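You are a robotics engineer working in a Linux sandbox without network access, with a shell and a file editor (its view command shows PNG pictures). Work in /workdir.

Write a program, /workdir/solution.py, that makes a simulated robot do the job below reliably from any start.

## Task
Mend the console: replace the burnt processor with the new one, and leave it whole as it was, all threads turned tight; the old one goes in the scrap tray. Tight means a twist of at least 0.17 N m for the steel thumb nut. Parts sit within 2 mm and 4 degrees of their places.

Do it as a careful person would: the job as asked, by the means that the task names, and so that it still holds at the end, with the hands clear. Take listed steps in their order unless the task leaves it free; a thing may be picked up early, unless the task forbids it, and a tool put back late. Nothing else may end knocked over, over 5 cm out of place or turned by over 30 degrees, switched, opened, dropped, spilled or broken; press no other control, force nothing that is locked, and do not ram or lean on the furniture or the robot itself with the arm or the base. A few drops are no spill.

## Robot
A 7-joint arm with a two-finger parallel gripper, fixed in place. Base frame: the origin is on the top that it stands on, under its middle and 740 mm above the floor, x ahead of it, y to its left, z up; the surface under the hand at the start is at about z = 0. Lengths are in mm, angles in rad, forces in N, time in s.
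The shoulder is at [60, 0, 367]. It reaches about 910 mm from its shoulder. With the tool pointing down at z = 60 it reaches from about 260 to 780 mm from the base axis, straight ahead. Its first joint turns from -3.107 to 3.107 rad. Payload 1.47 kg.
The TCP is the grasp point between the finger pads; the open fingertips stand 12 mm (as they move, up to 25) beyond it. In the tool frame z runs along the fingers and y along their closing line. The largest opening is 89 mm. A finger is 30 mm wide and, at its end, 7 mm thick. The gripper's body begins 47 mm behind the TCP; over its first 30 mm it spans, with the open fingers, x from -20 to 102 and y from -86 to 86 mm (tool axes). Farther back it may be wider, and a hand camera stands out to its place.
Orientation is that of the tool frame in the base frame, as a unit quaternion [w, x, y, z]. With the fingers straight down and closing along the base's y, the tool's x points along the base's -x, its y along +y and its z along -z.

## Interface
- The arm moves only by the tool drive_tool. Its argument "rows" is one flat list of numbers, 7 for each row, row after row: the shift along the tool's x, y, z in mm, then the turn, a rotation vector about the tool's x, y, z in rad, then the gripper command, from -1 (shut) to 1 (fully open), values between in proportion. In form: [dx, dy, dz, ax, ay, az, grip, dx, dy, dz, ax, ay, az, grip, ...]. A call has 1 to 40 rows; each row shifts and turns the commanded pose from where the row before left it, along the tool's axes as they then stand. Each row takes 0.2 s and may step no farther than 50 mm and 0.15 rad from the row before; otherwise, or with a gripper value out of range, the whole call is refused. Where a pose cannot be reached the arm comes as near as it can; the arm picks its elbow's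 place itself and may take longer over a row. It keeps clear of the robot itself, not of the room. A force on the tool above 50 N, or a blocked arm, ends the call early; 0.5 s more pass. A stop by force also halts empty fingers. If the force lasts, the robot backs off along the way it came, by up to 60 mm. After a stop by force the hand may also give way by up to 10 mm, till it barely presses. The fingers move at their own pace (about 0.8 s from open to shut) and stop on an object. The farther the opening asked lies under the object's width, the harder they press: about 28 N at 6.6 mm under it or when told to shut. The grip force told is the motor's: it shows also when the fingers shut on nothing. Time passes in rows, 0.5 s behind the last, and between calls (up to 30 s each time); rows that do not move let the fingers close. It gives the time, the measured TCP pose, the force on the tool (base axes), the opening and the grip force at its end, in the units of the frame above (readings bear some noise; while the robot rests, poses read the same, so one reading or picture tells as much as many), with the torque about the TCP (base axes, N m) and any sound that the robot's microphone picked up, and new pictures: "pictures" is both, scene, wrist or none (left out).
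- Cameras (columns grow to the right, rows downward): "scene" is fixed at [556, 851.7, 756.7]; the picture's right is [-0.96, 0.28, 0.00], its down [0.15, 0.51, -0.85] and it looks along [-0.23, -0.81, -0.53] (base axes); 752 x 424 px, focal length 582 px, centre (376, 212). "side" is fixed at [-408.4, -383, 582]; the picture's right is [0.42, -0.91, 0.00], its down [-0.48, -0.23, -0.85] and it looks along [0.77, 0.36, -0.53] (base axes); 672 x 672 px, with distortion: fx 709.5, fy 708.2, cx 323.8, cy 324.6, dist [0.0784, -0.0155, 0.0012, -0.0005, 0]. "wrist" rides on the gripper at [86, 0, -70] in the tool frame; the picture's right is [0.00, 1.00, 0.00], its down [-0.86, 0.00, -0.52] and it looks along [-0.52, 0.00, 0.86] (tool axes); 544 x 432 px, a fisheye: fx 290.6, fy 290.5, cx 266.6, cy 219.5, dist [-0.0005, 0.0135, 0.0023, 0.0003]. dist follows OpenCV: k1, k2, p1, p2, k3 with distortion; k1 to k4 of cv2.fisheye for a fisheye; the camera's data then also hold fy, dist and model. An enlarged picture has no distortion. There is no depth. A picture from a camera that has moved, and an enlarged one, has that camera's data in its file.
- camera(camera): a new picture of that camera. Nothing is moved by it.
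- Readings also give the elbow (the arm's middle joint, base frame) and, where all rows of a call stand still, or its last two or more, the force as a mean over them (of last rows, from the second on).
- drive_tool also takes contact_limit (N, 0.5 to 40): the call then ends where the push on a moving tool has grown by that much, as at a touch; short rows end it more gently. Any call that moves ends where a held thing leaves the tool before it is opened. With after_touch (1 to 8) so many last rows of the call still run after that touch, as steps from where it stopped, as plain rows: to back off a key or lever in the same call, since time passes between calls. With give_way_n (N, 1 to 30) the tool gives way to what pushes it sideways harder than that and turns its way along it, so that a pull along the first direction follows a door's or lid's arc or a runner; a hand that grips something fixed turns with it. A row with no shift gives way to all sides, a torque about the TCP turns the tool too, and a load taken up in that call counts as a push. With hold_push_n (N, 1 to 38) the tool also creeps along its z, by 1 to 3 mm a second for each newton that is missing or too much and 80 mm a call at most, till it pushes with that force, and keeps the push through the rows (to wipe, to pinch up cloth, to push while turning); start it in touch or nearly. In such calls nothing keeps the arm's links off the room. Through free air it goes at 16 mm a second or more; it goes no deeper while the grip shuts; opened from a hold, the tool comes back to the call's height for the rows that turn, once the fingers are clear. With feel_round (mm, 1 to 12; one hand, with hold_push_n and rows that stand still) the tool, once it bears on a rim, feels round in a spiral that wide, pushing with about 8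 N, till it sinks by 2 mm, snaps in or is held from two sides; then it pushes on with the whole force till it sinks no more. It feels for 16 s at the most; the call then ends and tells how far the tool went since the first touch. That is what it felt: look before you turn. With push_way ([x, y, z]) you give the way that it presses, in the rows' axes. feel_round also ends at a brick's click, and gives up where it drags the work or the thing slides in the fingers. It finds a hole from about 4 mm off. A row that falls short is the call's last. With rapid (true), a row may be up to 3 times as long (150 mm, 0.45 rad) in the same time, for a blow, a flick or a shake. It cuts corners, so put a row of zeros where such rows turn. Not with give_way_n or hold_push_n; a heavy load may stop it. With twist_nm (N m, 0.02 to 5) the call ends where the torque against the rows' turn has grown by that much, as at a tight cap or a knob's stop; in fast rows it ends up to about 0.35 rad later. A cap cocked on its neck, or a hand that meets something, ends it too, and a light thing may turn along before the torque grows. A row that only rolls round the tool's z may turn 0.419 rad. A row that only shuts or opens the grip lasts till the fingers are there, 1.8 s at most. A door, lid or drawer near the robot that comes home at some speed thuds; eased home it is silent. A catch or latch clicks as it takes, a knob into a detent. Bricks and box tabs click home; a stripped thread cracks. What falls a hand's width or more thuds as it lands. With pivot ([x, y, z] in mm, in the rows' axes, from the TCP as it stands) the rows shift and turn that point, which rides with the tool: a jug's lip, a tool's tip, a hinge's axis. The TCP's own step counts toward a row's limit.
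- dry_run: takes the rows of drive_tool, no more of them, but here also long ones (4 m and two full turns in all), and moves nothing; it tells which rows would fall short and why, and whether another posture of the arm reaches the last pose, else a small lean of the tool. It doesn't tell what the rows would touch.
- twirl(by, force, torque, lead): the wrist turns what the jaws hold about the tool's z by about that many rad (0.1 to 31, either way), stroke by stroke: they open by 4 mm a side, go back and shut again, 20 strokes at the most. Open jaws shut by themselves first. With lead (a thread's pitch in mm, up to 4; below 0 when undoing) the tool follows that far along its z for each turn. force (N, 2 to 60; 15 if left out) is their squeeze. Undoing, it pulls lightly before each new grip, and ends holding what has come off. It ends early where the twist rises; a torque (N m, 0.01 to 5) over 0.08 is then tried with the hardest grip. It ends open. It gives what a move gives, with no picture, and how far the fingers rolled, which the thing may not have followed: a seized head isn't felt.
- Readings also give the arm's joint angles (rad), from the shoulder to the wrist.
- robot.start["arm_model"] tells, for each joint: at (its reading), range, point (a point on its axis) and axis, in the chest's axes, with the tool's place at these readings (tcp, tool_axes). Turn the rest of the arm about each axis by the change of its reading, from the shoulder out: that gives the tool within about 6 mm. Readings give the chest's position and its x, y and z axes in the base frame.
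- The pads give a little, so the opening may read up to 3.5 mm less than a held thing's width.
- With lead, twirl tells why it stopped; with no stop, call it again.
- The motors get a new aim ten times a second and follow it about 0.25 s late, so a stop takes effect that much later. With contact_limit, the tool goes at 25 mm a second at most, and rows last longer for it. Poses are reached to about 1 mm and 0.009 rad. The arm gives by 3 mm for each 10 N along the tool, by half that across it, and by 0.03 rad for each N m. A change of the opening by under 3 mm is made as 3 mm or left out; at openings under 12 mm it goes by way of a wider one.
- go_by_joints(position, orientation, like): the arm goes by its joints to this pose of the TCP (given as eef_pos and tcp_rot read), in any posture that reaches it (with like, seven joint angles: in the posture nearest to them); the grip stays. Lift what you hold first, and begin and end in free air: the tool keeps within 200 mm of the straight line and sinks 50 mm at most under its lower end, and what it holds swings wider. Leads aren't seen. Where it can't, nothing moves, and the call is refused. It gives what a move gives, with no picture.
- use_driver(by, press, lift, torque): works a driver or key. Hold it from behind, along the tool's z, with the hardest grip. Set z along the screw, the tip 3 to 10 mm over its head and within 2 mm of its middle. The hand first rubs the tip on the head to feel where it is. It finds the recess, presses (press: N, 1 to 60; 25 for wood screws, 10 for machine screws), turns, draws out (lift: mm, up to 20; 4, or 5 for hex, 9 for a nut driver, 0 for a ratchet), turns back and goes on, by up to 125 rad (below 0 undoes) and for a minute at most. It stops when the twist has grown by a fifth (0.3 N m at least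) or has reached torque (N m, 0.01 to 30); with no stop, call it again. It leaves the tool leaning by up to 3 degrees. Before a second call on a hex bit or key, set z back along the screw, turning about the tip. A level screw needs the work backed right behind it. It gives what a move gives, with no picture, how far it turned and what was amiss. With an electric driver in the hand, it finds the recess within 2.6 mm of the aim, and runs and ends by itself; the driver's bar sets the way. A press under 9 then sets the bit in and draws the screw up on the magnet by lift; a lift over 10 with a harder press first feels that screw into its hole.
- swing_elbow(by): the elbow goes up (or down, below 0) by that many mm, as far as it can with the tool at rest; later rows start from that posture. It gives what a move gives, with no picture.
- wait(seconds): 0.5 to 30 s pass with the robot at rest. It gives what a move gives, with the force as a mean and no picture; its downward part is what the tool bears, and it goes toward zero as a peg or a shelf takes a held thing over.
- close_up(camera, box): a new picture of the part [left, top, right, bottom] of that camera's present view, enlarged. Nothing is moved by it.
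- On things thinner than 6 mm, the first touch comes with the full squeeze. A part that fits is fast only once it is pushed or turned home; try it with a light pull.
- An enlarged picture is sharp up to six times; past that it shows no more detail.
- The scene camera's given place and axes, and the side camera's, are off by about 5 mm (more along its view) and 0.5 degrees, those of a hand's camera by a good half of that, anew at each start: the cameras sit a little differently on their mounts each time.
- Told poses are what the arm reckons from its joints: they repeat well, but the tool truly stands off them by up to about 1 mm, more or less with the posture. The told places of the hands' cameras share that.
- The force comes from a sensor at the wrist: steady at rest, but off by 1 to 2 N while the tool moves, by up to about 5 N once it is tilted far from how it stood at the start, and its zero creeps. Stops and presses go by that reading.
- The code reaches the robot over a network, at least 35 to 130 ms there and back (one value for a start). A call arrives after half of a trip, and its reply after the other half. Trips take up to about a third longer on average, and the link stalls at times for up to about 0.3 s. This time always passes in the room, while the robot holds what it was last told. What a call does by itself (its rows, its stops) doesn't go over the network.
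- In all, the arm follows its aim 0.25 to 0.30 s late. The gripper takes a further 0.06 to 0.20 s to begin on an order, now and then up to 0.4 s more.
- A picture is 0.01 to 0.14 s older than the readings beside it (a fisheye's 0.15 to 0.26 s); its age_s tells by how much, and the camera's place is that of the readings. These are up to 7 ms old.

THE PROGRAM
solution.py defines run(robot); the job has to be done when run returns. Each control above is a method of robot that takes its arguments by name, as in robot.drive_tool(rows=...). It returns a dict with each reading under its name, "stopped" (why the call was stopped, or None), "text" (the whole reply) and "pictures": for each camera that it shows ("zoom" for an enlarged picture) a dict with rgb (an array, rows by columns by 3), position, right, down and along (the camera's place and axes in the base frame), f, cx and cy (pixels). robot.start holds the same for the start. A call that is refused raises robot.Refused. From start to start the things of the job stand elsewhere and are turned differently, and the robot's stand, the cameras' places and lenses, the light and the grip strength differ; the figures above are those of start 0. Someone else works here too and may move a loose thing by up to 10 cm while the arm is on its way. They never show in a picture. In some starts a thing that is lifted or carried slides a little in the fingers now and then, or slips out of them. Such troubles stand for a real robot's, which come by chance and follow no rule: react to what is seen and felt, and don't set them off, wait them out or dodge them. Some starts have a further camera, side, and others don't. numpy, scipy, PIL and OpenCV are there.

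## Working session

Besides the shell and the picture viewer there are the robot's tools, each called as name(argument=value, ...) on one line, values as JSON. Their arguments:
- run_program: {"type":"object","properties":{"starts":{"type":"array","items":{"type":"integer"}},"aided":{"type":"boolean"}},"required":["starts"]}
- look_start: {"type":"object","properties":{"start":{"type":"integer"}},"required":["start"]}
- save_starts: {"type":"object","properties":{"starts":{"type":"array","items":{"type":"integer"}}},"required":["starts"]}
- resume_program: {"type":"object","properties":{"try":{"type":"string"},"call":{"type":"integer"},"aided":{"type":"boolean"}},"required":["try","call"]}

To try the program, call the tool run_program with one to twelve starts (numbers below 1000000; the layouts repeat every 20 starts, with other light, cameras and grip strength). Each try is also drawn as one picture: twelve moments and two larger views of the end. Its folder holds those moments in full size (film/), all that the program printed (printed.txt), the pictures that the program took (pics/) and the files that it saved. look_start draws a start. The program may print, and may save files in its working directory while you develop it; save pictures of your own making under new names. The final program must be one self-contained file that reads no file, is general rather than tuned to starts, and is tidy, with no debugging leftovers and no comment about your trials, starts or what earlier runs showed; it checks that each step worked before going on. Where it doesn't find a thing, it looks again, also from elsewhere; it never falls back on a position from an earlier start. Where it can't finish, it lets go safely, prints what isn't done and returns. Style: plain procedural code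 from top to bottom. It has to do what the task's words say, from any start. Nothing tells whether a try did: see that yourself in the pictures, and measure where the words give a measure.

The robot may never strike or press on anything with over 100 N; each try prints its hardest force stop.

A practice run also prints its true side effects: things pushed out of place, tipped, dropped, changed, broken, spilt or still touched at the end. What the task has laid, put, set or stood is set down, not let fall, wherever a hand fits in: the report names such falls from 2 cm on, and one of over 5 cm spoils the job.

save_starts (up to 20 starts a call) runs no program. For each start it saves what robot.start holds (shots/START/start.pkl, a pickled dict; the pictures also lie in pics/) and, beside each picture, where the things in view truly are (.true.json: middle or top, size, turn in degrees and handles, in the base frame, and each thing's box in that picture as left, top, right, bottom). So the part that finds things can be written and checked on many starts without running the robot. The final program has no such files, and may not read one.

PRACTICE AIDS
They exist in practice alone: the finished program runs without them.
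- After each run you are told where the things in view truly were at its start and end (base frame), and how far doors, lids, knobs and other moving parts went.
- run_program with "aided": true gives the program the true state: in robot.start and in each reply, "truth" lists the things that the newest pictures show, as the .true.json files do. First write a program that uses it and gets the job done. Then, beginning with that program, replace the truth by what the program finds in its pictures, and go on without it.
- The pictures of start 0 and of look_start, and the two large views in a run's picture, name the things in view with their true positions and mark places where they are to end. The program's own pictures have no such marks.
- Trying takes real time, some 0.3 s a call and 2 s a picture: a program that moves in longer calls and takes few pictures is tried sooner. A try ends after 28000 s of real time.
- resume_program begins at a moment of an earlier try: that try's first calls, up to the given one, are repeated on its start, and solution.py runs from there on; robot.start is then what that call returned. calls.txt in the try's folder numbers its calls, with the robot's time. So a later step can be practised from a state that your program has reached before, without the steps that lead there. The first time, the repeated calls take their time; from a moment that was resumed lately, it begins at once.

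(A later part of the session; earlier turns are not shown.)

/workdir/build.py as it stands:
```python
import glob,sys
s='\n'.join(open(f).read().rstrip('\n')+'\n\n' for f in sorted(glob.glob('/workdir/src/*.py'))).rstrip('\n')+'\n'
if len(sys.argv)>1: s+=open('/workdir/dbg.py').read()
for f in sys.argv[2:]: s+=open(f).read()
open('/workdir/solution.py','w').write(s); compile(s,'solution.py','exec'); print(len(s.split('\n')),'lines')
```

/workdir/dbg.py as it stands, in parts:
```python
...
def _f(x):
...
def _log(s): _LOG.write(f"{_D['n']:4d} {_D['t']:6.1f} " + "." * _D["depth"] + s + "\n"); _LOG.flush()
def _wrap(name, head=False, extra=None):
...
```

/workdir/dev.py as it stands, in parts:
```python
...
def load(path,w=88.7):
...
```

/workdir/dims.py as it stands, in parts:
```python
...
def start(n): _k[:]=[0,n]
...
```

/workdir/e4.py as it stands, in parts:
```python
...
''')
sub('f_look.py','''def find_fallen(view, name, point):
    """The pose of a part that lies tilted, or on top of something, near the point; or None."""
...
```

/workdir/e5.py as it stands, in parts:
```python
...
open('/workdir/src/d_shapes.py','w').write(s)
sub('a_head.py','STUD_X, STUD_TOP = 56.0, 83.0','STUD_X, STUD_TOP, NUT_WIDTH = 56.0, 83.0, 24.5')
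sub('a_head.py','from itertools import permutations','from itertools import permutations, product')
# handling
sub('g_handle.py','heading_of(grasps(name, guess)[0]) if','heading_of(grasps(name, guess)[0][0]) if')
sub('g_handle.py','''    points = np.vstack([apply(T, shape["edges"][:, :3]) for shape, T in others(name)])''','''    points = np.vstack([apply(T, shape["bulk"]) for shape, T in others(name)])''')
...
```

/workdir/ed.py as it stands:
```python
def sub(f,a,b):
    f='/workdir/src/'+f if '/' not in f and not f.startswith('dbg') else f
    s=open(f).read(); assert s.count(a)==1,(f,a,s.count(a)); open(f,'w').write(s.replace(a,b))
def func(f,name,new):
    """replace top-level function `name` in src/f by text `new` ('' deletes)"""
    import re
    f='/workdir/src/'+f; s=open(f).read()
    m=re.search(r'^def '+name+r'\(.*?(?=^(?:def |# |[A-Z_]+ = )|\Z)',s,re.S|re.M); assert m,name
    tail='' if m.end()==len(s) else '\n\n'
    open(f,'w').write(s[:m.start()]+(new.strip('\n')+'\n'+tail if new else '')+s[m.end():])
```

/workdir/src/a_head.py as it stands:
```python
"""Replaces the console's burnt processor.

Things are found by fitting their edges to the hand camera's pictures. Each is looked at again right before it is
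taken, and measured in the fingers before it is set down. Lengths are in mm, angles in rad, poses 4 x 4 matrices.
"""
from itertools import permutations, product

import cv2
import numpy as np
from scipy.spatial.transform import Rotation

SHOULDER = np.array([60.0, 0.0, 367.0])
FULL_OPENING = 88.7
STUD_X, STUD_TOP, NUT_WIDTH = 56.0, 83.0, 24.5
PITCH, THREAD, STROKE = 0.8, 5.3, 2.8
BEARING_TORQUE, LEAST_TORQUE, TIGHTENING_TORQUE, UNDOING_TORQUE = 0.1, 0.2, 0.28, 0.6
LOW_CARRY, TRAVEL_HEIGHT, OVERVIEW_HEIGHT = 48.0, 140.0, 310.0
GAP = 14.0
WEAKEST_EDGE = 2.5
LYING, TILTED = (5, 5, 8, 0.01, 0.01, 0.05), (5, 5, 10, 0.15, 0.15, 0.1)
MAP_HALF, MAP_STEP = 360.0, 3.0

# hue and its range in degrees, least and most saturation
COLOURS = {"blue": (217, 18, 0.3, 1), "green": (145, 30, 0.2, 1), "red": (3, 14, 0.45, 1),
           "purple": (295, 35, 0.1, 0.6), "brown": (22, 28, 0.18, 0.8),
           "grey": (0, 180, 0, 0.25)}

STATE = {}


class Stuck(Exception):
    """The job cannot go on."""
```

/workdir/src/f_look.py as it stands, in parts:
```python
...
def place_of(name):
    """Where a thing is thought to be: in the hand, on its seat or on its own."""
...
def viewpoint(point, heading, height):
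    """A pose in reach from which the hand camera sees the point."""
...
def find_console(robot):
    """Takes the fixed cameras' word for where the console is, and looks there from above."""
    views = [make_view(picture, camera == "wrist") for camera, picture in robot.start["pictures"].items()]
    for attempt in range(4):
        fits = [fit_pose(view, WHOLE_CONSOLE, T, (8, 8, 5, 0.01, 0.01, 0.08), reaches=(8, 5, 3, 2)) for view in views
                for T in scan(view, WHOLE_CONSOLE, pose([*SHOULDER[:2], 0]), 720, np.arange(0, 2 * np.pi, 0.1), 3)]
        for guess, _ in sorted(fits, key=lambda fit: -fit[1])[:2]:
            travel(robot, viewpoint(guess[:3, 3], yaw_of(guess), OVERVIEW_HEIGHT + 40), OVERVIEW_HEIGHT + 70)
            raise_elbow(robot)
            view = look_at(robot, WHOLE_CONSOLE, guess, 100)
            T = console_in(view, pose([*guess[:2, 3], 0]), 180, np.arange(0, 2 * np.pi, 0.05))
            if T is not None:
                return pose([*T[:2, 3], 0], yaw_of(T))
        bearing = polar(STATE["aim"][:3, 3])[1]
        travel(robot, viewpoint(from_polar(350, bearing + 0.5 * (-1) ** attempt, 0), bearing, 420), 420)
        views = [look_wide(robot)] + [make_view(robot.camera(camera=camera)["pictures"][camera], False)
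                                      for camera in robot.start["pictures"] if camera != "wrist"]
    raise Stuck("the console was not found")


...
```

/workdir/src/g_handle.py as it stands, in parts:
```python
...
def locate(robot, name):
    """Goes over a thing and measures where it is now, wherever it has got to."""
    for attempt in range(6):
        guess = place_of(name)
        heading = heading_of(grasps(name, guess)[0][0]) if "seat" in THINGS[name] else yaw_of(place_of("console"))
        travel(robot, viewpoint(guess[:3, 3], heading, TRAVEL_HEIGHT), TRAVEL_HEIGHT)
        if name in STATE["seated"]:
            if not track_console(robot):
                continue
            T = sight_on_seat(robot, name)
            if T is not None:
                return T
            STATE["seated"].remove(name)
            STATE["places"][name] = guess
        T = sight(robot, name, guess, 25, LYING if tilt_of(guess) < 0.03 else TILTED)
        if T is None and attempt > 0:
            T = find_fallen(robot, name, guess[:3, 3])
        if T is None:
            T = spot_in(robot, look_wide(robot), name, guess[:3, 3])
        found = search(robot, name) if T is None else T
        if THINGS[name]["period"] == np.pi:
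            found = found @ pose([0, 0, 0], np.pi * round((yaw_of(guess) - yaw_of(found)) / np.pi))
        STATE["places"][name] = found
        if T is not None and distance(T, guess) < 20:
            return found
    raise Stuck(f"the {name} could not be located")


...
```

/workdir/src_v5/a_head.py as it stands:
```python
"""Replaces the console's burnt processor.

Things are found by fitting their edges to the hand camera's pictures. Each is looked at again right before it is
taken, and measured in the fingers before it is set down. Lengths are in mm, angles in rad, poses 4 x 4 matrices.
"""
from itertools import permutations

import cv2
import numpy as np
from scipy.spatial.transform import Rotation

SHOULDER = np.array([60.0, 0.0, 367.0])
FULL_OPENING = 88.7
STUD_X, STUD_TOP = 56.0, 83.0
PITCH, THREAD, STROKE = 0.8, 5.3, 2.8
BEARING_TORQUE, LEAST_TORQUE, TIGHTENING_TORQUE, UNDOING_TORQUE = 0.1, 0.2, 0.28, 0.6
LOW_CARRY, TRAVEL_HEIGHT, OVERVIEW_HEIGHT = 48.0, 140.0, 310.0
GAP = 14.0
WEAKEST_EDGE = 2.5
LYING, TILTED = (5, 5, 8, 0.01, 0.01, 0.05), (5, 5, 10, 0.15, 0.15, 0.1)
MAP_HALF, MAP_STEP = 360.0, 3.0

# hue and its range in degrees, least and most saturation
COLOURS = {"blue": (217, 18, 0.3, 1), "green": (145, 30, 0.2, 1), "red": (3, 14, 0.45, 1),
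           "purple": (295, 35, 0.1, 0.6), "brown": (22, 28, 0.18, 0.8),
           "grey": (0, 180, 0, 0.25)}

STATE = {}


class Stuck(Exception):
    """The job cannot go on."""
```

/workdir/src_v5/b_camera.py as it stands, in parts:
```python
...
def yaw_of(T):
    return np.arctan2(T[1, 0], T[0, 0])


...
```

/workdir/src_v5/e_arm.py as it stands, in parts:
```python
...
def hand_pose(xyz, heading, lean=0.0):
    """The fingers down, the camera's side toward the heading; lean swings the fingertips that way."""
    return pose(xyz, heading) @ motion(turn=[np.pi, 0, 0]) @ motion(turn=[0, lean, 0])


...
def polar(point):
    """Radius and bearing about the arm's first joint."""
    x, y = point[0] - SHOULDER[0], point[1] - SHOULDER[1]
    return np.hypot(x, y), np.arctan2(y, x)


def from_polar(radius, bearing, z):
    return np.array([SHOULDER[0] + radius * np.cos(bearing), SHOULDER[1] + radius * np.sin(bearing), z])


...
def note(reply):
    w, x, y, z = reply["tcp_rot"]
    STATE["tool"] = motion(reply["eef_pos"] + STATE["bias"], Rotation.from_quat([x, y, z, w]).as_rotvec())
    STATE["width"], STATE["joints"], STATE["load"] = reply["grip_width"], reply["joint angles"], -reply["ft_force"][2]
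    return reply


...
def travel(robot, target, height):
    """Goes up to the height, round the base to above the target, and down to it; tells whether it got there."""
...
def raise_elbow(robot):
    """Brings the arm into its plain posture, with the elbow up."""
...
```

```bash
cd /workdir && cut -c1-260 runs/025_start160/log.txt | grep -v "! swing"
```

```text
   2   10.9 ! go_by_joints {} [399.8, -49.7, 380.7] w40.0 F[-0.3, 0.2, 0.1] j[-0.  -0.9] 
   3   12.0 begin H(399.8,-49.7,380.7 h45.0 l0.1) j[-0.14, -0.46, -0.01, 2.33, -0.0, 1.27, -0.93] e[-23.0, 10.9, 653.1] elbow: [-23.0, 10.9, 653.1]
   5   17.2 m0 at True H(278.1,123.9,140.1 h45.0 l-0.1) j[0.12, -0.36, 0.52, 3.0, 0.38, 0.48, -0.52] e[-2.0, 19.0, 658.0] elbow: [-2.0, 19.0, 658.0]
   7   22.0 m0 at True H(320.3,-137.1,139.5 h44.9 l-0.0) j[-0.44, -0.16, -0.05, 2.87, -0.02, 0.43, -1.25] e[62.1, -4.1, 665.0] elbow: [62.1, -4.1, 665.0]
   9   25.8 m0 at True H(473.2,13.9,139.4 h45.0 l-0.1) j[-0.16, 0.18, 0.18, 2.46, -0.07, 0.51, -0.7] e[162.1, -6.1, 647.0] elbow: [162.1, -6.1, 647.0]
  11   29.7 m0 at True H(320.5,-136.2,139.6 h45.0 l0.0) j[-0.43, -0.17, -0.06, 2.88, -0.02, 0.43, -1.25] e[62.0, -4.1, 665.2] elbow: [62.0, -4.1, 665.2]
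  13   33.9 m0 at True H(309.7,37.1,139.7 h45.0 l0.0) j[-0.11, -0.33, 0.33, 3.01, 0.24, 0.46, -0.79] e[14.0, 22.1, 660.1] elbow: [14.0, 22.1, 660.1]
  15   36.4 m0 at True H(331.0,2.8,139.9 h44.9 l-0.0) j[-0.21, -0.25, 0.26, 2.95, 0.15, 0.44, -0.88] e[39.0, 18.9, 663.1] elbow: [39.0, 18.9, 663.1]
  17   39.4 m0 at True H(277.8,40.1,140.0 h45.0 l0.0) j[-0.02, -0.48, 0.32, 3.11, 0.3, 0.5, -0.78] e[-29.0, 19.0, 649.9] elbow: [-29.0, 19.0, 649.9]
  18   40.3    swing H(278.0,40.0,140.1 h45.0 l-0.0) j[-0.02, -0.48, 0.32, 3.11, 0.3, 0.5, -0.78] e[-29.0, 19.0, 649.9] elbow: [-29.0, 19.0, 649.9]
  19   41.2    swing H(278.0,40.0,140.1 h45.0 l-0.0) j[-0.02, -0.48, 0.32, 3.11, 0.3, 0.5, -0.78] e[-29.0, 19.0, 649.9] elbow: [-29.0, 19.0, 649.9]
  21   45.2 high H(399.7,-50.0,380.1 h45.0 l-0.0) j[-0.21, -0.46, 0.05, 2.33, 0.02, 1.27, -0.96] e[-21.1, 20.1, 653.0] elbow: [-21.1, 20.1, 653.0]
  22   46.3 reset H(399.7,-50.0,380.1 h45.0 l-0.0) j[-0.21, -0.46, 0.05, 2.33, 0.02, 1.27, -0.96] e[-21.1, 20.1, 653.0] elbow: [-21.1, 20.1, 653.0]
  24   51.5 m1 at True H(278.9,124.9,140.1 h45.0 l-0.2) j[0.01, -0.37, 0.64, 2.99, 0.47, 0.5, -0.58] e[-8.0, 29.9, 655.0] elbow: [-8.0, 29.9, 655.0]
  25   52.7    swing H(278.7,124.8,139.9 h45.0 l-0.0) j[0.28, -0.33, 0.31, 3.01, 0.22, 0.46, -0.41] e[9.0, 2.2, 660.0] elbow: [9.0, 2.2, 660.0]
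  26   53.6    swing H(278.8,124.7,139.9 h45.0 l-0.0) j[0.28, -0.33, 0.31, 3.01, 0.22, 0.46, -0.41] e[9.0, 2.2, 660.0] elbow: [9.0, 2.2, 660.0]
  28   58.6 m1 at True H(320.6,-136.2,139.9 h44.9 l0.0) j[-0.25, -0.17, -0.26, 2.88, -0.11, 0.44, -1.19] e[57.3, -13.1, 663.9] elbow: [57.3, -13.1, 663.9]
  29   59.5    swing H(320.7,-136.2,139.9 h45.0 l0.0) j[-0.25, -0.17, -0.26, 2.88, -0.11, 0.44, -1.19] e[56.0, -12.8, 664.1] elbow: [56.0, -12.8, 664.1]
  30   60.5    swing H(320.7,-136.2,139.9 h45.0 l0.0) j[-0.25, -0.17, -0.26, 2.88, -0.11, 0.44, -1.19] e[56.0, -12.8, 664.1] elbow: [56.0, -12.8, 664.1]
  32   64.2 m1 at True H(472.5,13.8,139.8 h45.0 l-0.1) j[0.04, 0.17, -0.01, 2.46, -0.0, 0.51, -0.75] e[161.1, 4.0, 646.9] elbow: [161.1, 4.0, 646.9]
  33   65.2    swing H(472.9,13.9,140.0 h45.0 l-0.0) j[0.04, 0.17, -0.01, 2.46, 0.0, 0.51, -0.75] e[161.1, 4.0, 646.9] elbow: [161.1, 4.0, 646.9]
  34   66.2    swing H(472.9,13.9,140.0 h45.0 l-0.0) j[0.04, 0.17, -0.01, 2.46, 0.0, 0.51, -0.75] e[161.1, 4.0, 646.9] elbow: [161.1, 4.0, 646.9]
  36   69.9 m1 at True H(320.5,-136.4,140.0 h44.9 l0.0) j[-0.25, -0.17, -0.26, 2.88, -0.1, 0.43, -1.19] e[57.0, -12.9, 664.1] elbow: [57.0, -12.9, 664.1]
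  37   70.9    swing H(320.9,-136.3,140.1 h45.0 l0.0) j[-0.25, -0.17, -0.26, 2.87, -0.1, 0.44, -1.19] e[57.0, -12.9, 664.1] elbow: [57.0, -12.9, 664.1]
  38   71.8    swing H(320.9,-136.3,140.1 h45.0 l0.0) j[-0.25, -0.17, -0.26, 2.87, -0.1, 0.44, -1.19] e[57.0, -12.9, 664.1] elbow: [57.0, -12.9, 664.1]
  40   75.8 m1 at True H(309.3,37.5,139.8 h45.0 l0.0) j[0.08, -0.32, 0.1, 3.01, 0.06, 0.45, -0.68] e[17.1, 2.0, 662.0] elbow: [17.1, 2.0, 662.0]
  41   76.7    swing H(309.5,37.4,139.8 h45.0 l-0.0) j[0.08, -0.32, 0.1, 3.01, 0.07, 0.45, -0.68] e[17.1, 2.0, 662.0] elbow: [17.1, 2.0, 662.0]
  42   77.7    swing H(309.5,37.4,139.8 h45.0 l-0.0) j[0.08, -0.32, 0.1, 3.01, 0.07, 0.45, -0.68] e[17.1, 2.0, 662.0] elbow: [17.1, 2.0, 662.0]
  44   80.2 m1 at True H(331.0,3.2,140.2 h45.0 l-0.0) j[-0.0, -0.25, 0.02, 2.95, 0.01, 0.44, -0.78] e[38.9, 1.0, 664.0] elbow: [38.9, 1.0, 664.0]
  45   81.2    swing H(330.6,3.4,139.9 h45.0 l-0.0) j[-0.0, -0.25, 0.02, 2.95, 0.01, 0.44, -0.78] e[38.9, 1.0, 664.0] elbow: [38.9, 1.0, 664.0]
  46   82.1    swing H(330.6,3.4,139.9 h45.0 l-0.0) j[-0.0, -0.25, 0.02, 2.95, 0.01, 0.44, -0.78] e[38.9, 1.0, 664.0] elbow: [38.9, 1.0, 664.0]
  48   84.9 m1 at True H(277.7,40.7,140.0 h45.0 l0.0) j[0.12, -0.47, 0.1, 3.12, 0.09, 0.49, -0.66] e[-25.0, -4.9, 651.8] elbow: [-25.0, -4.9, 651.8]
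  49   85.8    swing H(277.8,40.6,140.0 h45.0 l-0.0) j[0.12, -0.46, 0.1, 3.12, 0.09, 0.49, -0.66] e[-25.0, -4.9, 651.8] elbow: [-25.0, -4.9, 651.8]
  50   86.8    swing H(277.8,40.6,140.0 h45.0 l-0.0) j[0.12, -0.46, 0.1, 3.12, 0.09, 0.49, -0.66] e[-25.0, -4.9, 651.8] elbow: [-25.0, -4.9, 651.8]
  52   90.9 high H(399.8,-49.7,379.7 h45.0 l-0.0) j[0.01, -0.46, -0.13, 2.33, -0.06, 1.27, -0.87] e[-24.8, -7.9, 651.9] elbow: [-24.8, -7.9, 651.9]
  53   92.0 reset H(399.8,-49.7,379.7 h45.0 l-0.0) j[0.01, -0.46, -0.13, 2.33, -0.06, 1.27, -0.87] e[-24.8, -7.9, 651.9] elbow: [-24.8, -7.9, 651.9]
  55   97.2 m2 at True H(278.2,124.7,140.0 h45.0 l-0.2) j[0.22, -0.34, 0.38, 3.01, 0.27, 0.47, -0.44] e[6.1, 6.9, 659.9] elbow: [6.1, 6.9, 659.9]
  57  102.2 m2 at True H(320.6,-136.3,140.1 h45.0 l0.0) j[-0.31, -0.17, -0.19, 2.88, -0.08, 0.43, -1.21] e[57.8, -10.1, 665.1] elbow: [57.8, -10.1, 665.1]
  59  105.9 m2 at True H(472.7,14.0,140.0 h45.0 l-0.0) j[-0.02, 0.17, 0.05, 2.46, -0.02, 0.51, -0.73] e[160.9, 1.0, 647.1] elbow: [160.9, 1.0, 647.1]
  61  109.6 m2 at True H(320.2,-136.1,140.0 h45.0 l0.0) j[-0.31, -0.17, -0.19, 2.88, -0.08, 0.43, -1.21] e[57.8, -10.0, 664.8] elbow: [57.8, -10.0, 664.8]
  63  113.6 m2 at True H(309.1,37.5,139.9 h45.0 l0.0) j[-0.01, -0.33, 0.2, 3.01, 0.14, 0.45, -0.73] e[14.9, 11.1, 661.0] elbow: [14.9, 11.1, 661.0]
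  65  116.1 m2 at True H(330.4,3.8,140.0 h45.0 l-0.0) j[-0.1, -0.25, 0.13, 2.95, 0.07, 0.44, -0.82] e[38.1, 8.9, 663.9] elbow: [38.1, 8.9, 663.9]
  67  118.9 m2 at True H(277.2,40.1,140.1 h45.0 l0.0) j[0.06, -0.47, 0.2, 3.12, 0.18, 0.5, -0.71] e[-28.0, 5.2, 651.1] elbow: [-28.0, 5.2, 651.1]
  69  123.0 high H(399.6,-50.1,379.7 h45.0 l-0.0) j[-0.07, -0.46, -0.06, 2.33, -0.03, 1.27, -0.9] e[-24.0, 3.1, 653.1] elbow: [-24.0, 3.1, 653.1]
  70  124.1 reset H(399.6,-50.1,379.7 h45.0 l-0.0) j[-0.07, -0.46, -0.06, 2.33, -0.03, 1.27, -0.9] e[-24.0, 3.1, 653.1] elbow: [-24.0, 3.1, 653.1]
```

```bash
cd /workdir && cat > x_elbow.py <<'E'

def _j(tag, r=None):
    r = r or {}
    _log(f"{tag} {_f(STATE['tool'])} j{np.round(STATE['joints'],2).tolist()} e{r.get('elbow')} " + " | ".join(l[:150] for l in r.get('text','').split('\n') if 'stopped' in l))
def _run(robot):
    STATE["bias"] = np.zeros(3); note(robot.start)
    STATE.update(aim=STATE["tool"], opening=40, held=None)
    h = np.pi/4
    def reset():
        travel(robot, hand_pose([400,0,380], h), 380); _j("high", robot.wait(seconds=0.5)); raise_elbow(robot); _j("reset", robot.wait(seconds=0.5))
    reset()
    for r, j3 in ((296, 1.2), (296, -1.2), (255, 1.2), (410, 1.1), (296, 1.7), (255, 1.8), (225, 2.4), (330, 2.5), (450, 2.6)):
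        p = from_polar(r, 0.3, 200)
        travel(robot, hand_pose(p, h), 200)
        x, y, z, w = map(float, Rotation.from_matrix(STATE["aim"][:3, :3]).as_quat())
        j = list(STATE["joints"]); j[0] = 0.3 - j3; j[2] = j3
        if j3 > 1.6: j[1] = -j[1]
        try: note(robot.go_by_joints(position=p.tolist(), orientation=[w, x, y, z], like=[float(a) for a in j]))
        except robot.Refused as e: _log(str(e)[:200])
        _j(f"== r{r} want {j3}", robot.wait(seconds=0.5))
        ok = travel(robot, hand_pose([*p[:2], 140], h), 140); _j(f"   low {ok}", robot.wait(seconds=0.5))
        for k in range(2):
            _j("   swing", note(robot.swing_elbow(by=300)))
        reset()
E
python3 build.py debug x_elbow.py
```

```text
1541 lines
```

run_program(starts=[160], aided=true)

```text
start 160: the program ran to its end; ended at 189 s after 101 calls; force stops 0; side effects: none; picture: runs/026_start160/film.png
truly, at the start (base frame, mm): new processor middle [380.0, 86.0, 15.0], turned -135.0 degrees; heat sink middle [321.0, -137.0, 47.0], turned -135.0 degrees; cooling fan middle [321.0, -137.0, 62.0], turned -135.0 degrees; steel thumb nut middle [361.0, -98.0, 76.0], turned -135.0 degrees; steel thumb nut middle [281.0, -177.0, 76.0], turned -135.0 degrees; scrap tray top [137.0, -309.0, 4.0], turned 47.0 degrees; red plug middle [614.0, 94.0, 6.0], turned 45.0 degrees; red plug middle [638.0, 118.0, 6.0], turned 45.0 degrees; red patch lead middle [549.0, 183.0, 3.0]; blue plug middle [664.0, 144.0, 6.0], turned 45.0 degrees; blue plug middle [688.0, 168.0, 6.0], turned 45.0 degrees; blue patch lead middle [598.0, 233.0, 3.0]; open console middle [331.0, -147.0, 42.0], turned -135.0 degrees; yellow plug middle [632.0, 365.0, 6.0],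 turned -45.0 degrees; leaflet middle [489.0, -317.0, 133.0], turned -133.0 degrees; yellow plug middle [608.0, 389.0, 6.0], turned -45.0 degrees
truly, at the end (base frame, mm): new processor middle [380.0, 86.0, 15.0], turned -135.0 degrees; heat sink middle [321.0, -137.0, 47.0], turned -135.0 degrees; cooling fan middle [321.0, -137.0, 62.0], turned -135.0 degrees; steel thumb nut middle [361.0, -98.0, 76.0], turned -135.0 degrees; steel thumb nut middle [281.0, -177.0, 76.0], turned -135.0 degrees; scrap tray top [137.0, -309.0, 4.0], turned 47.0 degrees; open console middle [331.0, -147.0, 42.0], turned -135.0 degrees; leaflet middle [489.0, -317.0, 133.0], turned -133.0 degrees; red plug middle [614.0, 94.0, 6.0], turned 45.0 degrees; red patch lead middle [549.0, 183.0, 3.0]
t 188.5 calls 101
```

```bash
cd /workdir && cut -c1-200 runs/026_start160/log.txt | grep -v "! swing"
```

```text
   2    8.2 high H(399.8,0.8,379.8 h45.1 l0.1) j[-2.27, 0.64, 2.46, 2.32, -0.39, 1.36, -0.41] e[-6.9, -131.0, 625.9] 
   3   12.2 ! go_by_joints {} [400.1, -0.2, 380.2] w40.0 F[0.0, 0.0, 0.1] j[-0.  -0.8] 
   4   13.3 reset H(400.1,-0.2,380.2 h45.1 l0.2) j[0.01, -0.48, -0.01, 2.34, -0.0, 1.27, -0.78] e[-27.1, -1.1, 652.2] 
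   6   17.6 ! go_by_joints {} [342.5, 87.6, 200.1] w40.0 F[0.1, 0.4, 0.2] j[ 0.7 -0.8] 
   7   18.6 == r296 want 1.2 H(342.5,87.6,200.1 h45.0 l0.3) j[-0.35, -0.48, 0.71, 2.81, 0.46, 0.76, -0.83] e[-23.0, 66.1, 644.9] 
   9   21.6    low True H(342.1,87.7,139.8 h45.0 l0.0) j[-0.44, -0.22, 0.82, 2.86, 0.37, 0.46, -0.75] e[49.1, 47.0, 660.9] 
  10   22.5    swing H(342.2,87.6,140.0 h45.0 l0.3) j[-0.43, -0.22, 0.82, 2.86, 0.38, 0.46, -0.75] e[49.1, 47.0, 660.9] 
  11   23.5    swing H(342.2,87.6,140.0 h45.0 l0.3) j[-0.43, -0.22, 0.82, 2.86, 0.38, 0.46, -0.75] e[49.1, 47.0, 660.9] 
  13   27.2 high H(400.0,-1.0,380.3 h45.0 l-0.0) j[-0.42, -0.51, 0.34, 2.33, 0.17, 1.29, -0.95] e[-24.0, 56.0, 647.1] 
  14   28.6 ! go_by_joints {} [399.8, -0.3, 379.8] w40.0 F[0.3, 0.2, 0.1] j[-0.  -0.8] 
  15   29.7 reset H(399.8,-0.3,379.8 h45.0 l-0.0) j[0.01, -0.47, -0.01, 2.34, -0.0, 1.28, -0.78] e[-27.0, -1.1, 652.1] 
  17   34.4 ! go_by_joints {} [342.9, 87.7, 200.1] w40.0 F[0.2, 0.7, 0.1] j[-0.7 -0.2] 
  18   35.5 == r296 want -1.2 H(342.9,87.7,200.1 h45.0 l0.0) j[0.91, -0.46, -0.66, 2.81, -0.41, 0.75, -0.18] e[27.0, -94.0, 648.0] 
  20   38.4    low True H(343.3,87.5,140.2 h45.0 l0.0) j[0.98, -0.21, -0.76, 2.86, -0.32, 0.46, -0.26] e[77.0, -40.0, 662.0] 
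  21   39.4    swing H(343.3,87.5,140.3 h45.0 l0.0) j[0.98, -0.21, -0.76, 2.86, -0.32, 0.46, -0.26] e[77.0, -40.0, 662.0] 
  22   40.3    swing H(343.3,87.5,140.3 h45.0 l0.0) j[0.98, -0.21, -0.76, 2.86, -0.32, 0.46, -0.26] e[77.0, -40.0, 662.0] 
  24   44.9 high H(400.3,-0.1,379.9 h45.0 l-0.1) j[0.87, -0.64, -0.68, 2.32, -0.39, 1.37, -0.41] e[-5.8, -130.0, 625.9] 
  25   46.7 ! go_by_joints {} [400.0, 0.1, 379.9] w40.0 F[0.0, 0.1, 0.0] j[-0.  -0.8] 
  26   47.8 reset H(400.0,0.1,379.9 h45.0 l0.0) j[0.01, -0.47, -0.01, 2.34, 0.0, 1.28, -0.78] e[-25.8, -1.9, 652.1] 
  28   50.8 REFUSED go_by_joints it found no way there; nothing moved
  28   50.8 it found no way there; nothing moved
  29   51.9 == r255 want 1.2 H(302.9,75.6,199.9 h45.0 l0.0) j[0.14, -0.57, 0.19, 2.95, 0.15, 0.77, -0.59] e[-55.8, -6.7, 640.9] 
  31   54.5    low True H(303.3,75.1,139.6 h45.0 l-0.1) j[0.13, -0.31, 0.21, 3.0, 0.15, 0.45, -0.59] e[17.0, 5.1, 662.0] 
  32   55.4    swing H(303.5,75.2,139.9 h45.0 l-0.0) j[0.13, -0.31, 0.21, 3.0, 0.15, 0.45, -0.59] e[17.0, 5.1, 662.0] 
  33   56.4    swing H(303.5,75.2,139.9 h45.0 l-0.0) j[0.13, -0.31, 0.21, 3.0, 0.15, 0.45, -0.59] e[17.0, 5.1, 662.0] 
  35   60.5 high H(400.2,-0.2,379.8 h45.0 l0.0) j[0.02, -0.47, -0.02, 2.34, -0.01, 1.28, -0.78] e[-25.9, -3.0, 652.0] 
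  36   61.6 reset H(400.2,-0.2,379.8 h45.0 l0.0) j[0.02, -0.47, -0.02, 2.34, -0.01, 1.28, -0.78] e[-25.9, -3.0, 652.0] 
  38   66.2 ! go_by_joints {} [451.9, 121.4, 199.9] w40.0 F[-0.1, 0.0, 0.2] j[ 0.2 -0.5] 
  39   67.3 == r410 want 1.1 H(451.9,121.4,199.9 h45.0 l0.0) j[0.13, 0.01, 0.17, 2.44, 0.0, 0.7, -0.48] e[112.9, 16.1, 660.0] 
  41   69.9    low True H(451.0,121.0,139.5 h45.0 l-0.1) j[0.13, 0.17, 0.16, 2.47, -0.05, 0.51, -0.45] e[157.0, 21.2, 648.1] 
  42   70.8    swing H(451.1,121.0,140.0 h45.0 l-0.0) j[0.13, 0.16, 0.16, 2.47, -0.05, 0.51, -0.45] e[157.0, 21.2, 648.1] 
  43   71.8    swing H(451.1,121.0,140.0 h45.0 l-0.0) j[0.13, 0.16, 0.16, 2.47, -0.05, 0.51, -0.45] e[157.0, 21.2, 648.1] 
  45   75.9 high H(400.2,0.2,379.9 h45.0 l0.0) j[0.03, -0.47, -0.03, 2.34, -0.01, 1.28, -0.78] e[-25.9, -4.0, 651.9] 
  46   77.0 reset H(400.2,0.2,379.9 h45.0 l0.0) j[0.03, -0.47, -0.03, 2.34, -0.01, 1.28, -0.78] e[-25.9, -4.0, 651.9] 
  48   83.6 ! go_by_joints {} [342.5, 87.9, 200.3] w40.0 F[0.2, 0.0, 0.1] j[ 2.3 -0.1] 
  49   84.7 == r296 want 1.7 H(342.5,87.9,200.3 h45.1 l0.0) j[-2.08, 0.52, 2.32, 2.8, -0.54, 0.8, -0.08] e[37.2, -120.1, 639.1] 
  51   87.9    low True H(342.1,87.6,139.3 h45.0 l-0.2) j[-1.93, 0.26, 2.12, 2.84, -0.5, 0.49, -0.13] e[84.2, -62.9, 657.0] 
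  52   89.2    swing H(342.6,87.9,139.8 h45.0 l-0.1) j[-2.28, 0.19, 2.52, 2.86, -0.26, 0.45, -0.3] e[75.0, -30.1, 663.0] 
  53   90.1    swing H(342.9,87.9,140.1 h45.0 l-0.1) j[-2.28, 0.19, 2.52, 2.86, -0.26, 0.45, -0.3] e[75.0, -30.1, 663.0] 
  55   94.5 high H(399.9,0.0,380.0 h45.0 l0.1) j[-2.35, 0.61, 2.52, 2.32, -0.35, 1.34, -0.45] e[-12.2, -115.0, 632.0] 
  56   98.3 ! go_by_joints {} [400.1, 0.3, 380.0] w40.0 F[-0.1, 0.0, 0.1] j[ 0.  -0.8] 
  57   99.4 reset H(400.1,0.3,380.0 h45.0 l-0.3) j[0.0, -0.47, 0.0, 2.33, -0.0, 1.28, -0.78] e[-26.1, -1.0, 652.1] 
  59  106.5 ! go_by_joints {} [303.9, 74.8, 200.0] w40.0 F[0.0, 0.1, 0.3] j[ 2.6 -0.1] 
  60  107.6 == r255 want 1.8 H(303.9,74.8,200.0 h45.1 l-0.2) j[-2.34, 0.64, 2.56, 2.93, -0.46, 0.83, -0.15] e[-16.8, -120.9, 628.1] 
  62  110.5    low True H(304.0,74.8,139.8 h45.1 l-0.1) j[-2.3, 0.36, 2.46, 2.98, -0.49, 0.5, -0.16] e[40.1, -72.1, 655.1] 
  63  111.8    swing H(303.8,75.0,139.8 h45.0 l-0.1) j[-2.57, 0.32, 2.8, 3.0, -0.24, 0.46, -0.33] e[30.9, -39.0, 660.9] 
  64  112.7    swing H(304.0,75.0,139.9 h45.0 l-0.0) j[-2.57, 0.32, 2.8, 3.0, -0.24, 0.46, -0.33] e[30.9, -39.0, 660.9] 
  66  117.1 high H(400.2,-0.3,379.5 h45.0 l0.0) j[-2.28, 0.64, 2.47, 2.32, -0.39, 1.36, -0.42] e[-7.1, -128.0, 627.0] 
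  67  121.3 ! go_by_joints {} [399.9, -0.2, 380.6] w40.0 F[-0.2, -0.1, 0.0] j[-0.  -0.8] 
  68  122.4 reset H(399.9,-0.2,380.6 h44.9 l-0.1) j[0.01, -0.47, -0.01, 2.33, -0.0, 1.28, -0.78] e[-26.2, -1.1, 652.0] 
  70  129.5 ! go_by_joints {} [274.5, 66.7, 200.0] w40.0 F[-0.1, 0.3, 0.4] j[ 2.7 -0.2] 
  71  130.6 == r225 want 2.4 H(274.5,66.7,200.0 h45.0 l0.0) j[-2.51, 0.77, 2.72, 3.03, -0.38, 0.88, -0.21] e[-64.0, -118.0, 610.0] 
  73  133.7    low True H(274.6,66.6,140.0 h45.1 l-0.2) j[-2.45, 0.48, 2.57, 3.08, -0.51, 0.54, -0.16] e[3.0, -84.0, 647.1] 
  74  134.8    swing H(274.8,66.5,140.1 h45.1 l-0.2) j[-2.63, 0.46, 2.83, 3.09, -0.29, 0.5, -0.31] e[-4.9, -54.9, 652.1] 
  75  135.8    swing H(275.0,66.5,140.3 h45.0 l-0.1) j[-2.63, 0.46, 2.83, 3.09, -0.29, 0.5, -0.3] e[-4.9, -54.9, 652.1] 
  77  140.2 high H(400.3,-0.6,380.1 h45.0 l0.0) j[-2.28, 0.64, 2.47, 2.32, -0.39, 1.36, -0.42] e[-7.1, -128.0, 627.0] 
  78  144.9 ! go_by_joints {} [400.5, -0.1, 380.1] w40.0 F[-0.2, 0.1, 0.4] j[-0.  -0.8] 
  79  146.0 reset H(400.5,-0.1,380.1 h45.0 l-0.1) j[0.01, -0.47, -0.0, 2.33, -0.0, 1.28, -0.78] e[-26.0, -1.0, 652.1] 
  81  152.4 ! go_by_joints {} [375.1, 97.2, 200.5] w40.0 F[0.1, 0.1, 0.3] j[ 2.5 -0.3] 
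  82  153.5 == r330 want 2.5 H(375.1,97.2,200.5 h45.0 l0.1) j[-2.22, 0.31, 2.49, 2.7, -0.28, 0.7, -0.28] e[55.1, -59.1, 659.1] 
  84  156.2    low True H(375.1,97.1,140.1 h45.0 l-0.0) j[-2.09, 0.08, 2.37, 2.75, -0.12, 0.45, -0.4] e[98.9, -6.0, 661.9] 
  85  157.2    swing H(375.2,97.3,140.3 h45.0 l0.1) j[-2.09, 0.08, 2.37, 2.75, -0.12, 0.45, -0.4] e[98.9, -6.0, 661.9] 
  86  158.1    swing H(375.2,97.3,140.3 h45.0 l0.1) j[-2.09, 0.08, 2.37, 2.75, -0.12, 0.45, -0.4] e[98.9, -6.0, 661.9] 
  88  162.5 high H(400.1,-0.3,379.9 h45.1 l0.0) j[-2.31, 0.62, 2.48, 2.32, -0.37, 1.36, -0.43] e[-8.9, -124.0, 628.9] 
  89  166.5 ! go_by_joints {} [400.2, 0.0, 380.4] w40.0 F[0.0, -0.1, 0.1] j[-0.  -0.8] 
  90  167.6 reset H(400.2,0.0,380.4 h45.0 l-0.1) j[0.01, -0.47, -0.01, 2.33, -0.0, 1.28, -0.78] e[-26.2, -1.1, 652.0] 
  92  173.8 ! go_by_joints {} [490.0, 132.8, 199.3] w40.0 F[-0.1, 0.1, 0.3] j[ 2.5 -0.6] 
  93  174.9 == r450 want 2.6 H(490.0,132.8,199.3 h45.0 l-0.2) j[-2.19, -0.16, 2.48, 2.28, 0.15, 0.74, -0.6] e[137.1, 52.9, 649.9] 
  95  177.5    low True H(490.2,132.8,140.4 h44.9 l-0.2) j[-2.25, -0.32, 2.56, 2.31, 0.32, 0.59, -0.71] e[166.1, 86.0, 632.0] 
  96  178.4    swing H(489.8,132.7,140.3 h45.0 l-0.1) j[-2.25, -0.32, 2.56, 2.31, 0.32, 0.59, -0.72] e[166.1, 86.0, 632.0] 
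  97  179.4    swing H(489.8,132.7,140.3 h45.0 l-0.1) j[-2.25, -0.32, 2.56, 2.31, 0.32, 0.59, -0.72] e[166.1, 86.0, 632.0] 
  99  183.6 high H(399.9,-0.6,379.9 h45.0 l-0.0) j[-2.35, 0.61, 2.51, 2.32, -0.35, 1.35, -0.45] e[-10.0, -116.0, 631.9] 
 100  187.4 ! go_by_joints {} [399.7, 0.5, 380.1] w40.0 F[0.1, 0.2, 0.1] j[-0.  -0.8] 
 101  188.5 reset H(399.7,0.5,380.1 h45.0 l-0.3) j[0.01, -0.47, -0.01, 2.34, -0.01, 1.28, -0.78] e[-25.9, -1.0, 651.8] 
```

```bash
cd /workdir && for d in runs/020_* runs/023_* runs/024_*; do s=$(grep -o "j3 [-0-9.]*" $d/log.txt | awk '{printf "%s ", $2; if ($2>0.85||$2<-0.85) n++} END{print " n=" n+0}'); case "$s" in *"n=0") ;; *) echo "$d $s";; esac; done
```

```text
runs/020_start76 -0.0 0.2 0.1 -0.1 0.0 0.1 0.1 0.2 0.3 -0.0 1.0 1.3 1.3 1.0 1.4 1.4 1.3 1.4  n=8
runs/020_start77 0.1 0.2 0.1 -0.1 0.1 0.2 -0.2 1.0 1.0 1.0 1.1 1.2 1.4 1.2 1.4 1.4 1.4 1.4  n=11
runs/020_start80 0.1 -0.0 -0.2 -0.4 -0.3 -0.1 -0.1 -0.1 0.2 0.4 -2.6 -2.0 -2.3 -2.7 -1.3 -1.0 -0.9 -2.3  n=8
runs/020_start83 0.0 0.1 -0.0 -0.2 -0.1 -0.0 -0.0 0.0 -0.3 -0.3 0.3 0.4 0.4 0.3 0.4 -0.6 -0.5 -1.1  n=1
runs/020_start88 -0.6 -0.4 -0.6 -0.7 -0.8 -0.1 -3.1 0.2 -0.6 -0.7 -0.4 -1.3 -1.3 -2.4 -1.3 -1.3 -1.1 -1.4  n=8
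runs/023_start140 0.2 -0.0 -0.1 -0.4 -0.1 -0.0 -0.0 0.0 -0.1 -0.3 0.4 -1.1 -2.1 -2.4 -1.3 -0.8 -0.7 -2.4  n=5
runs/023_start145 0.1 -0.0 -0.3 -0.4 -0.3 -0.1 -0.0 -0.0 -0.3 -0.2 0.0 -0.1 -0.1 -0.1 -0.4 -0.8 -0.7 -1.5  n=1
runs/023_start148 -0.6 -0.4 -0.6 -0.6 -0.6 0.1 -0.8 -0.4 -1.0 -0.6 -2.7 -1.4 -1.1 -2.5 -1.1 -0.8 -0.7 -0.9  n=7
runs/024_start157 -0.0 0.1 0.0 -0.1 0.1 0.1 -0.2 1.1 1.0 0.9 1.1 1.2 1.4 1.2 1.4 1.4 1.4 1.4 1.4 1.4  n=13
runs/024_start160 0.1 -0.0 -0.2 -0.4 -0.1 -0.0 -0.0 0.0 -0.1 1.0 1.0  n=2
```

```bash
cd /workdir && grep -l REFUSED runs/*/log.txt | head; python3 - <<'E'
import pickle,glob,numpy as np
for f in sorted(glob.glob('shots/*/start.pkl'),key=lambda f:int(f.split('/')[1])):
    s=pickle.load(open(f,'rb')); p=np.array(s['eef_pos'])
    print(f.split('/')[1], round(np.hypot(p[0]-60,p[1])), round(np.arctan2(p[1],p[0]-60),2), p[2], np.round(s['joint angles'],1).tolist())
E
```

```text
runs/026_start160/log.txt
0 423 -0.54 351.9 [-0.8, -0.2, 0.2, 2.2, 0.0, 1.2, 2.6]
1 404 -0.24 290.2 [-1.8, -0.9, 1.3, 2.3, 0.9, 1.4, 2.2]
2 486 1.21 322.9 [1.1, 0.1, 0.1, 2.0, -0.0, 1.1, -1.9]
3 483 0.57 317.9 [0.3, 0.1, 0.2, 2.0, -0.0, 1.1, -2.6]
4 406 -0.33 320.4 [-1.9, -0.9, 1.2, 2.2, 0.8, 1.4, 2.1]
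5 370 -0.07 327.7 [1.2, -0.7, -1.0, 2.3, -0.6, 1.3, -2.7]
6 478 -0.37 271.1 [-0.1, 0.1, -0.3, 2.1, 0.0, 0.9, 2.7]
7 379 1.35 356.0 [1.2, -0.3, 0.1, 2.3, 0.0, 1.2, -1.8]
8 407 -0.41 359.9 [-0.9, -0.3, 0.5, 2.2, 0.1, 1.2, 2.6]
9 400 1.05 307.1 [0.9, -0.2, 0.1, 2.3, 0.0, 1.0, -2.1]
10 404 0.2 286.8 [1.5, -0.6, -1.2, 2.3, -0.6, 1.1, -2.5]
11 404 -0.18 313.1 [-1.7, -0.9, 1.2, 2.2, 0.9, 1.4, 2.3]
12 423 -1.12 284.3 [-1.2, -0.1, 0.1, 2.3, 0.0, 1.0, 2.0]
13 403 -0.07 280.0 [1.3, -0.7, -1.3, 2.3, -0.7, 1.2, -2.7]
14 342 1.03 259.1 [0.9, -0.3, 0.1, 2.6, 0.1, 0.9, -2.1]
15 479 0.87 285.9 [0.8, 0.1, 0.1, 2.1, -0.0, 1.0, -2.3]
16 486 0.69 348.8 [0.6, 0.0, 0.1, 1.9, -0.0, 1.2, -2.4]
17 462 -0.89 339.6 [-0.9, -0.0, 0.0, 2.0, 0.0, 1.1, 2.2]
18 406 -0.33 297.6 [-1.9, -0.9, 1.2, 2.3, 0.9, 1.4, 2.1]
19 448 -0.62 367.2 [-0.4, -0.1, -0.2, 2.0, -0.0, 1.2, 2.5]
```

```bash
cd /workdir && python3 - <<'E'
import sys; sys.path.insert(0,'/workdir')
from ed import *
func('e_arm.py','raise_elbow','''
def untwist_arm(robot, allowed):
    """Brings the arm into its plain posture, high over the bench, if its third joint has crept too far round."""
    bearing = float(polar(STATE["aim"][:3, 3])[1])
    plain = [bearing, -0.3, 0.0, 2.2, 0.0, 1.2, 0.0]
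    for radius in (360, 460):
        if abs(STATE["joints"][2]) < allowed:
            return
        high = hand_pose(from_polar(radius, bearing, CLEAR_HEIGHT), bearing)
        travel(robot, high, CLEAR_HEIGHT)
        x, y, z, w = map(float, Rotation.from_matrix(high[:3, :3]).as_quat())
        with suppress(robot.Refused):
            note(robot.go_by_joints(position=high[:3, 3].tolist(), orientation=[w, x, y, z], like=plain))
            STATE["aim"] = high
''')
sub('a_head.py','from itertools','from contextlib import suppress\nfrom itertools')
sub('a_head.py','LOW_CARRY, TRAVEL_HEIGHT, OVERVIEW_HEIGHT = 48.0, 140.0, 310.0','LOW_CARRY, TRAVEL_HEIGHT, OVERVIEW_HEIGHT, CLEAR_HEIGHT = 48.0, 140.0, 310.0, 380.0')
sub('f_look.py','''            travel(robot, viewpoint(guess[:3, 3], yaw_of(guess), OVERVIEW_HEIGHT + 40), OVERVIEW_HEIGHT + 70)
            raise_elbow(robot)
''','''            untwist_arm(robot, 0.3)
            travel(robot, viewpoint(guess[:3, 3], yaw_of(guess), OVERVIEW_HEIGHT + 40), CLEAR_HEIGHT)
''')
sub('g_handle.py','''    for attempt in range(6):
        guess = place_of(name)
        heading''','''    for attempt in range(6):
        if STATE["held"] is None:
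            untwist_arm(robot, 0.9)
        guess = place_of(name)
        heading''')
E
grep -n "OVERVIEW_HEIGHT\|raise_elbow" src/*.py dbg.py x_*.py | cut -c1-160
```

```text
src/a_head.py:18:LOW_CARRY, TRAVEL_HEIGHT, OVERVIEW_HEIGHT, CLEAR_HEIGHT = 48.0, 140.0, 310.0, 380.0
src/f_look.py:139:            travel(robot, viewpoint(guess[:3, 3], yaw_of(guess), OVERVIEW_HEIGHT + 40), CLEAR_HEIGHT)
src/f_look.py:267:        travel(robot, viewpoint(point, yaw_of(place_of("console")), OVERVIEW_HEIGHT), OVERVIEW_HEIGHT)
x_elbow.py:10:        travel(robot, hand_pose([400,0,380], h), 380); _j("high", robot.wait(seconds=0.5)); raise_elbow(robot); _j("reset", robot.wait(seconds=0.5
```

```bash
cd /workdir && cat > x_end.py <<'E'

_gr, _forced = grasps, set()
def grasps(name, T, blocked=()):
    out = _gr(name, T, blocked)
    if _D.get("force") and name in ("fan", "heat sink") and name not in STATE["seated"] and name not in _forced and len(blocked) < 2:
        out = [o for o in out if o[1] < 30] + out
    return out
_lf = lift
def lift(robot, name, T):
    if STATE["grip"] < 20: _forced.add(name); _log(f"END GRIP {name} w{STATE['width']}")
    return _lf(robot, name, T)
_wrap("untwist_arm", False, lambda r, *a: f"j{np.round(STATE['joints'],1).tolist()}" )
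_gre = get_ready
def get_ready(robot):
    _D["force"] = abs(robot.start["eef_pos"][2] - 313.1) > 3
    _gre(robot)
E
python3 build.py debug x_end.py
```

```text
1538 lines
```

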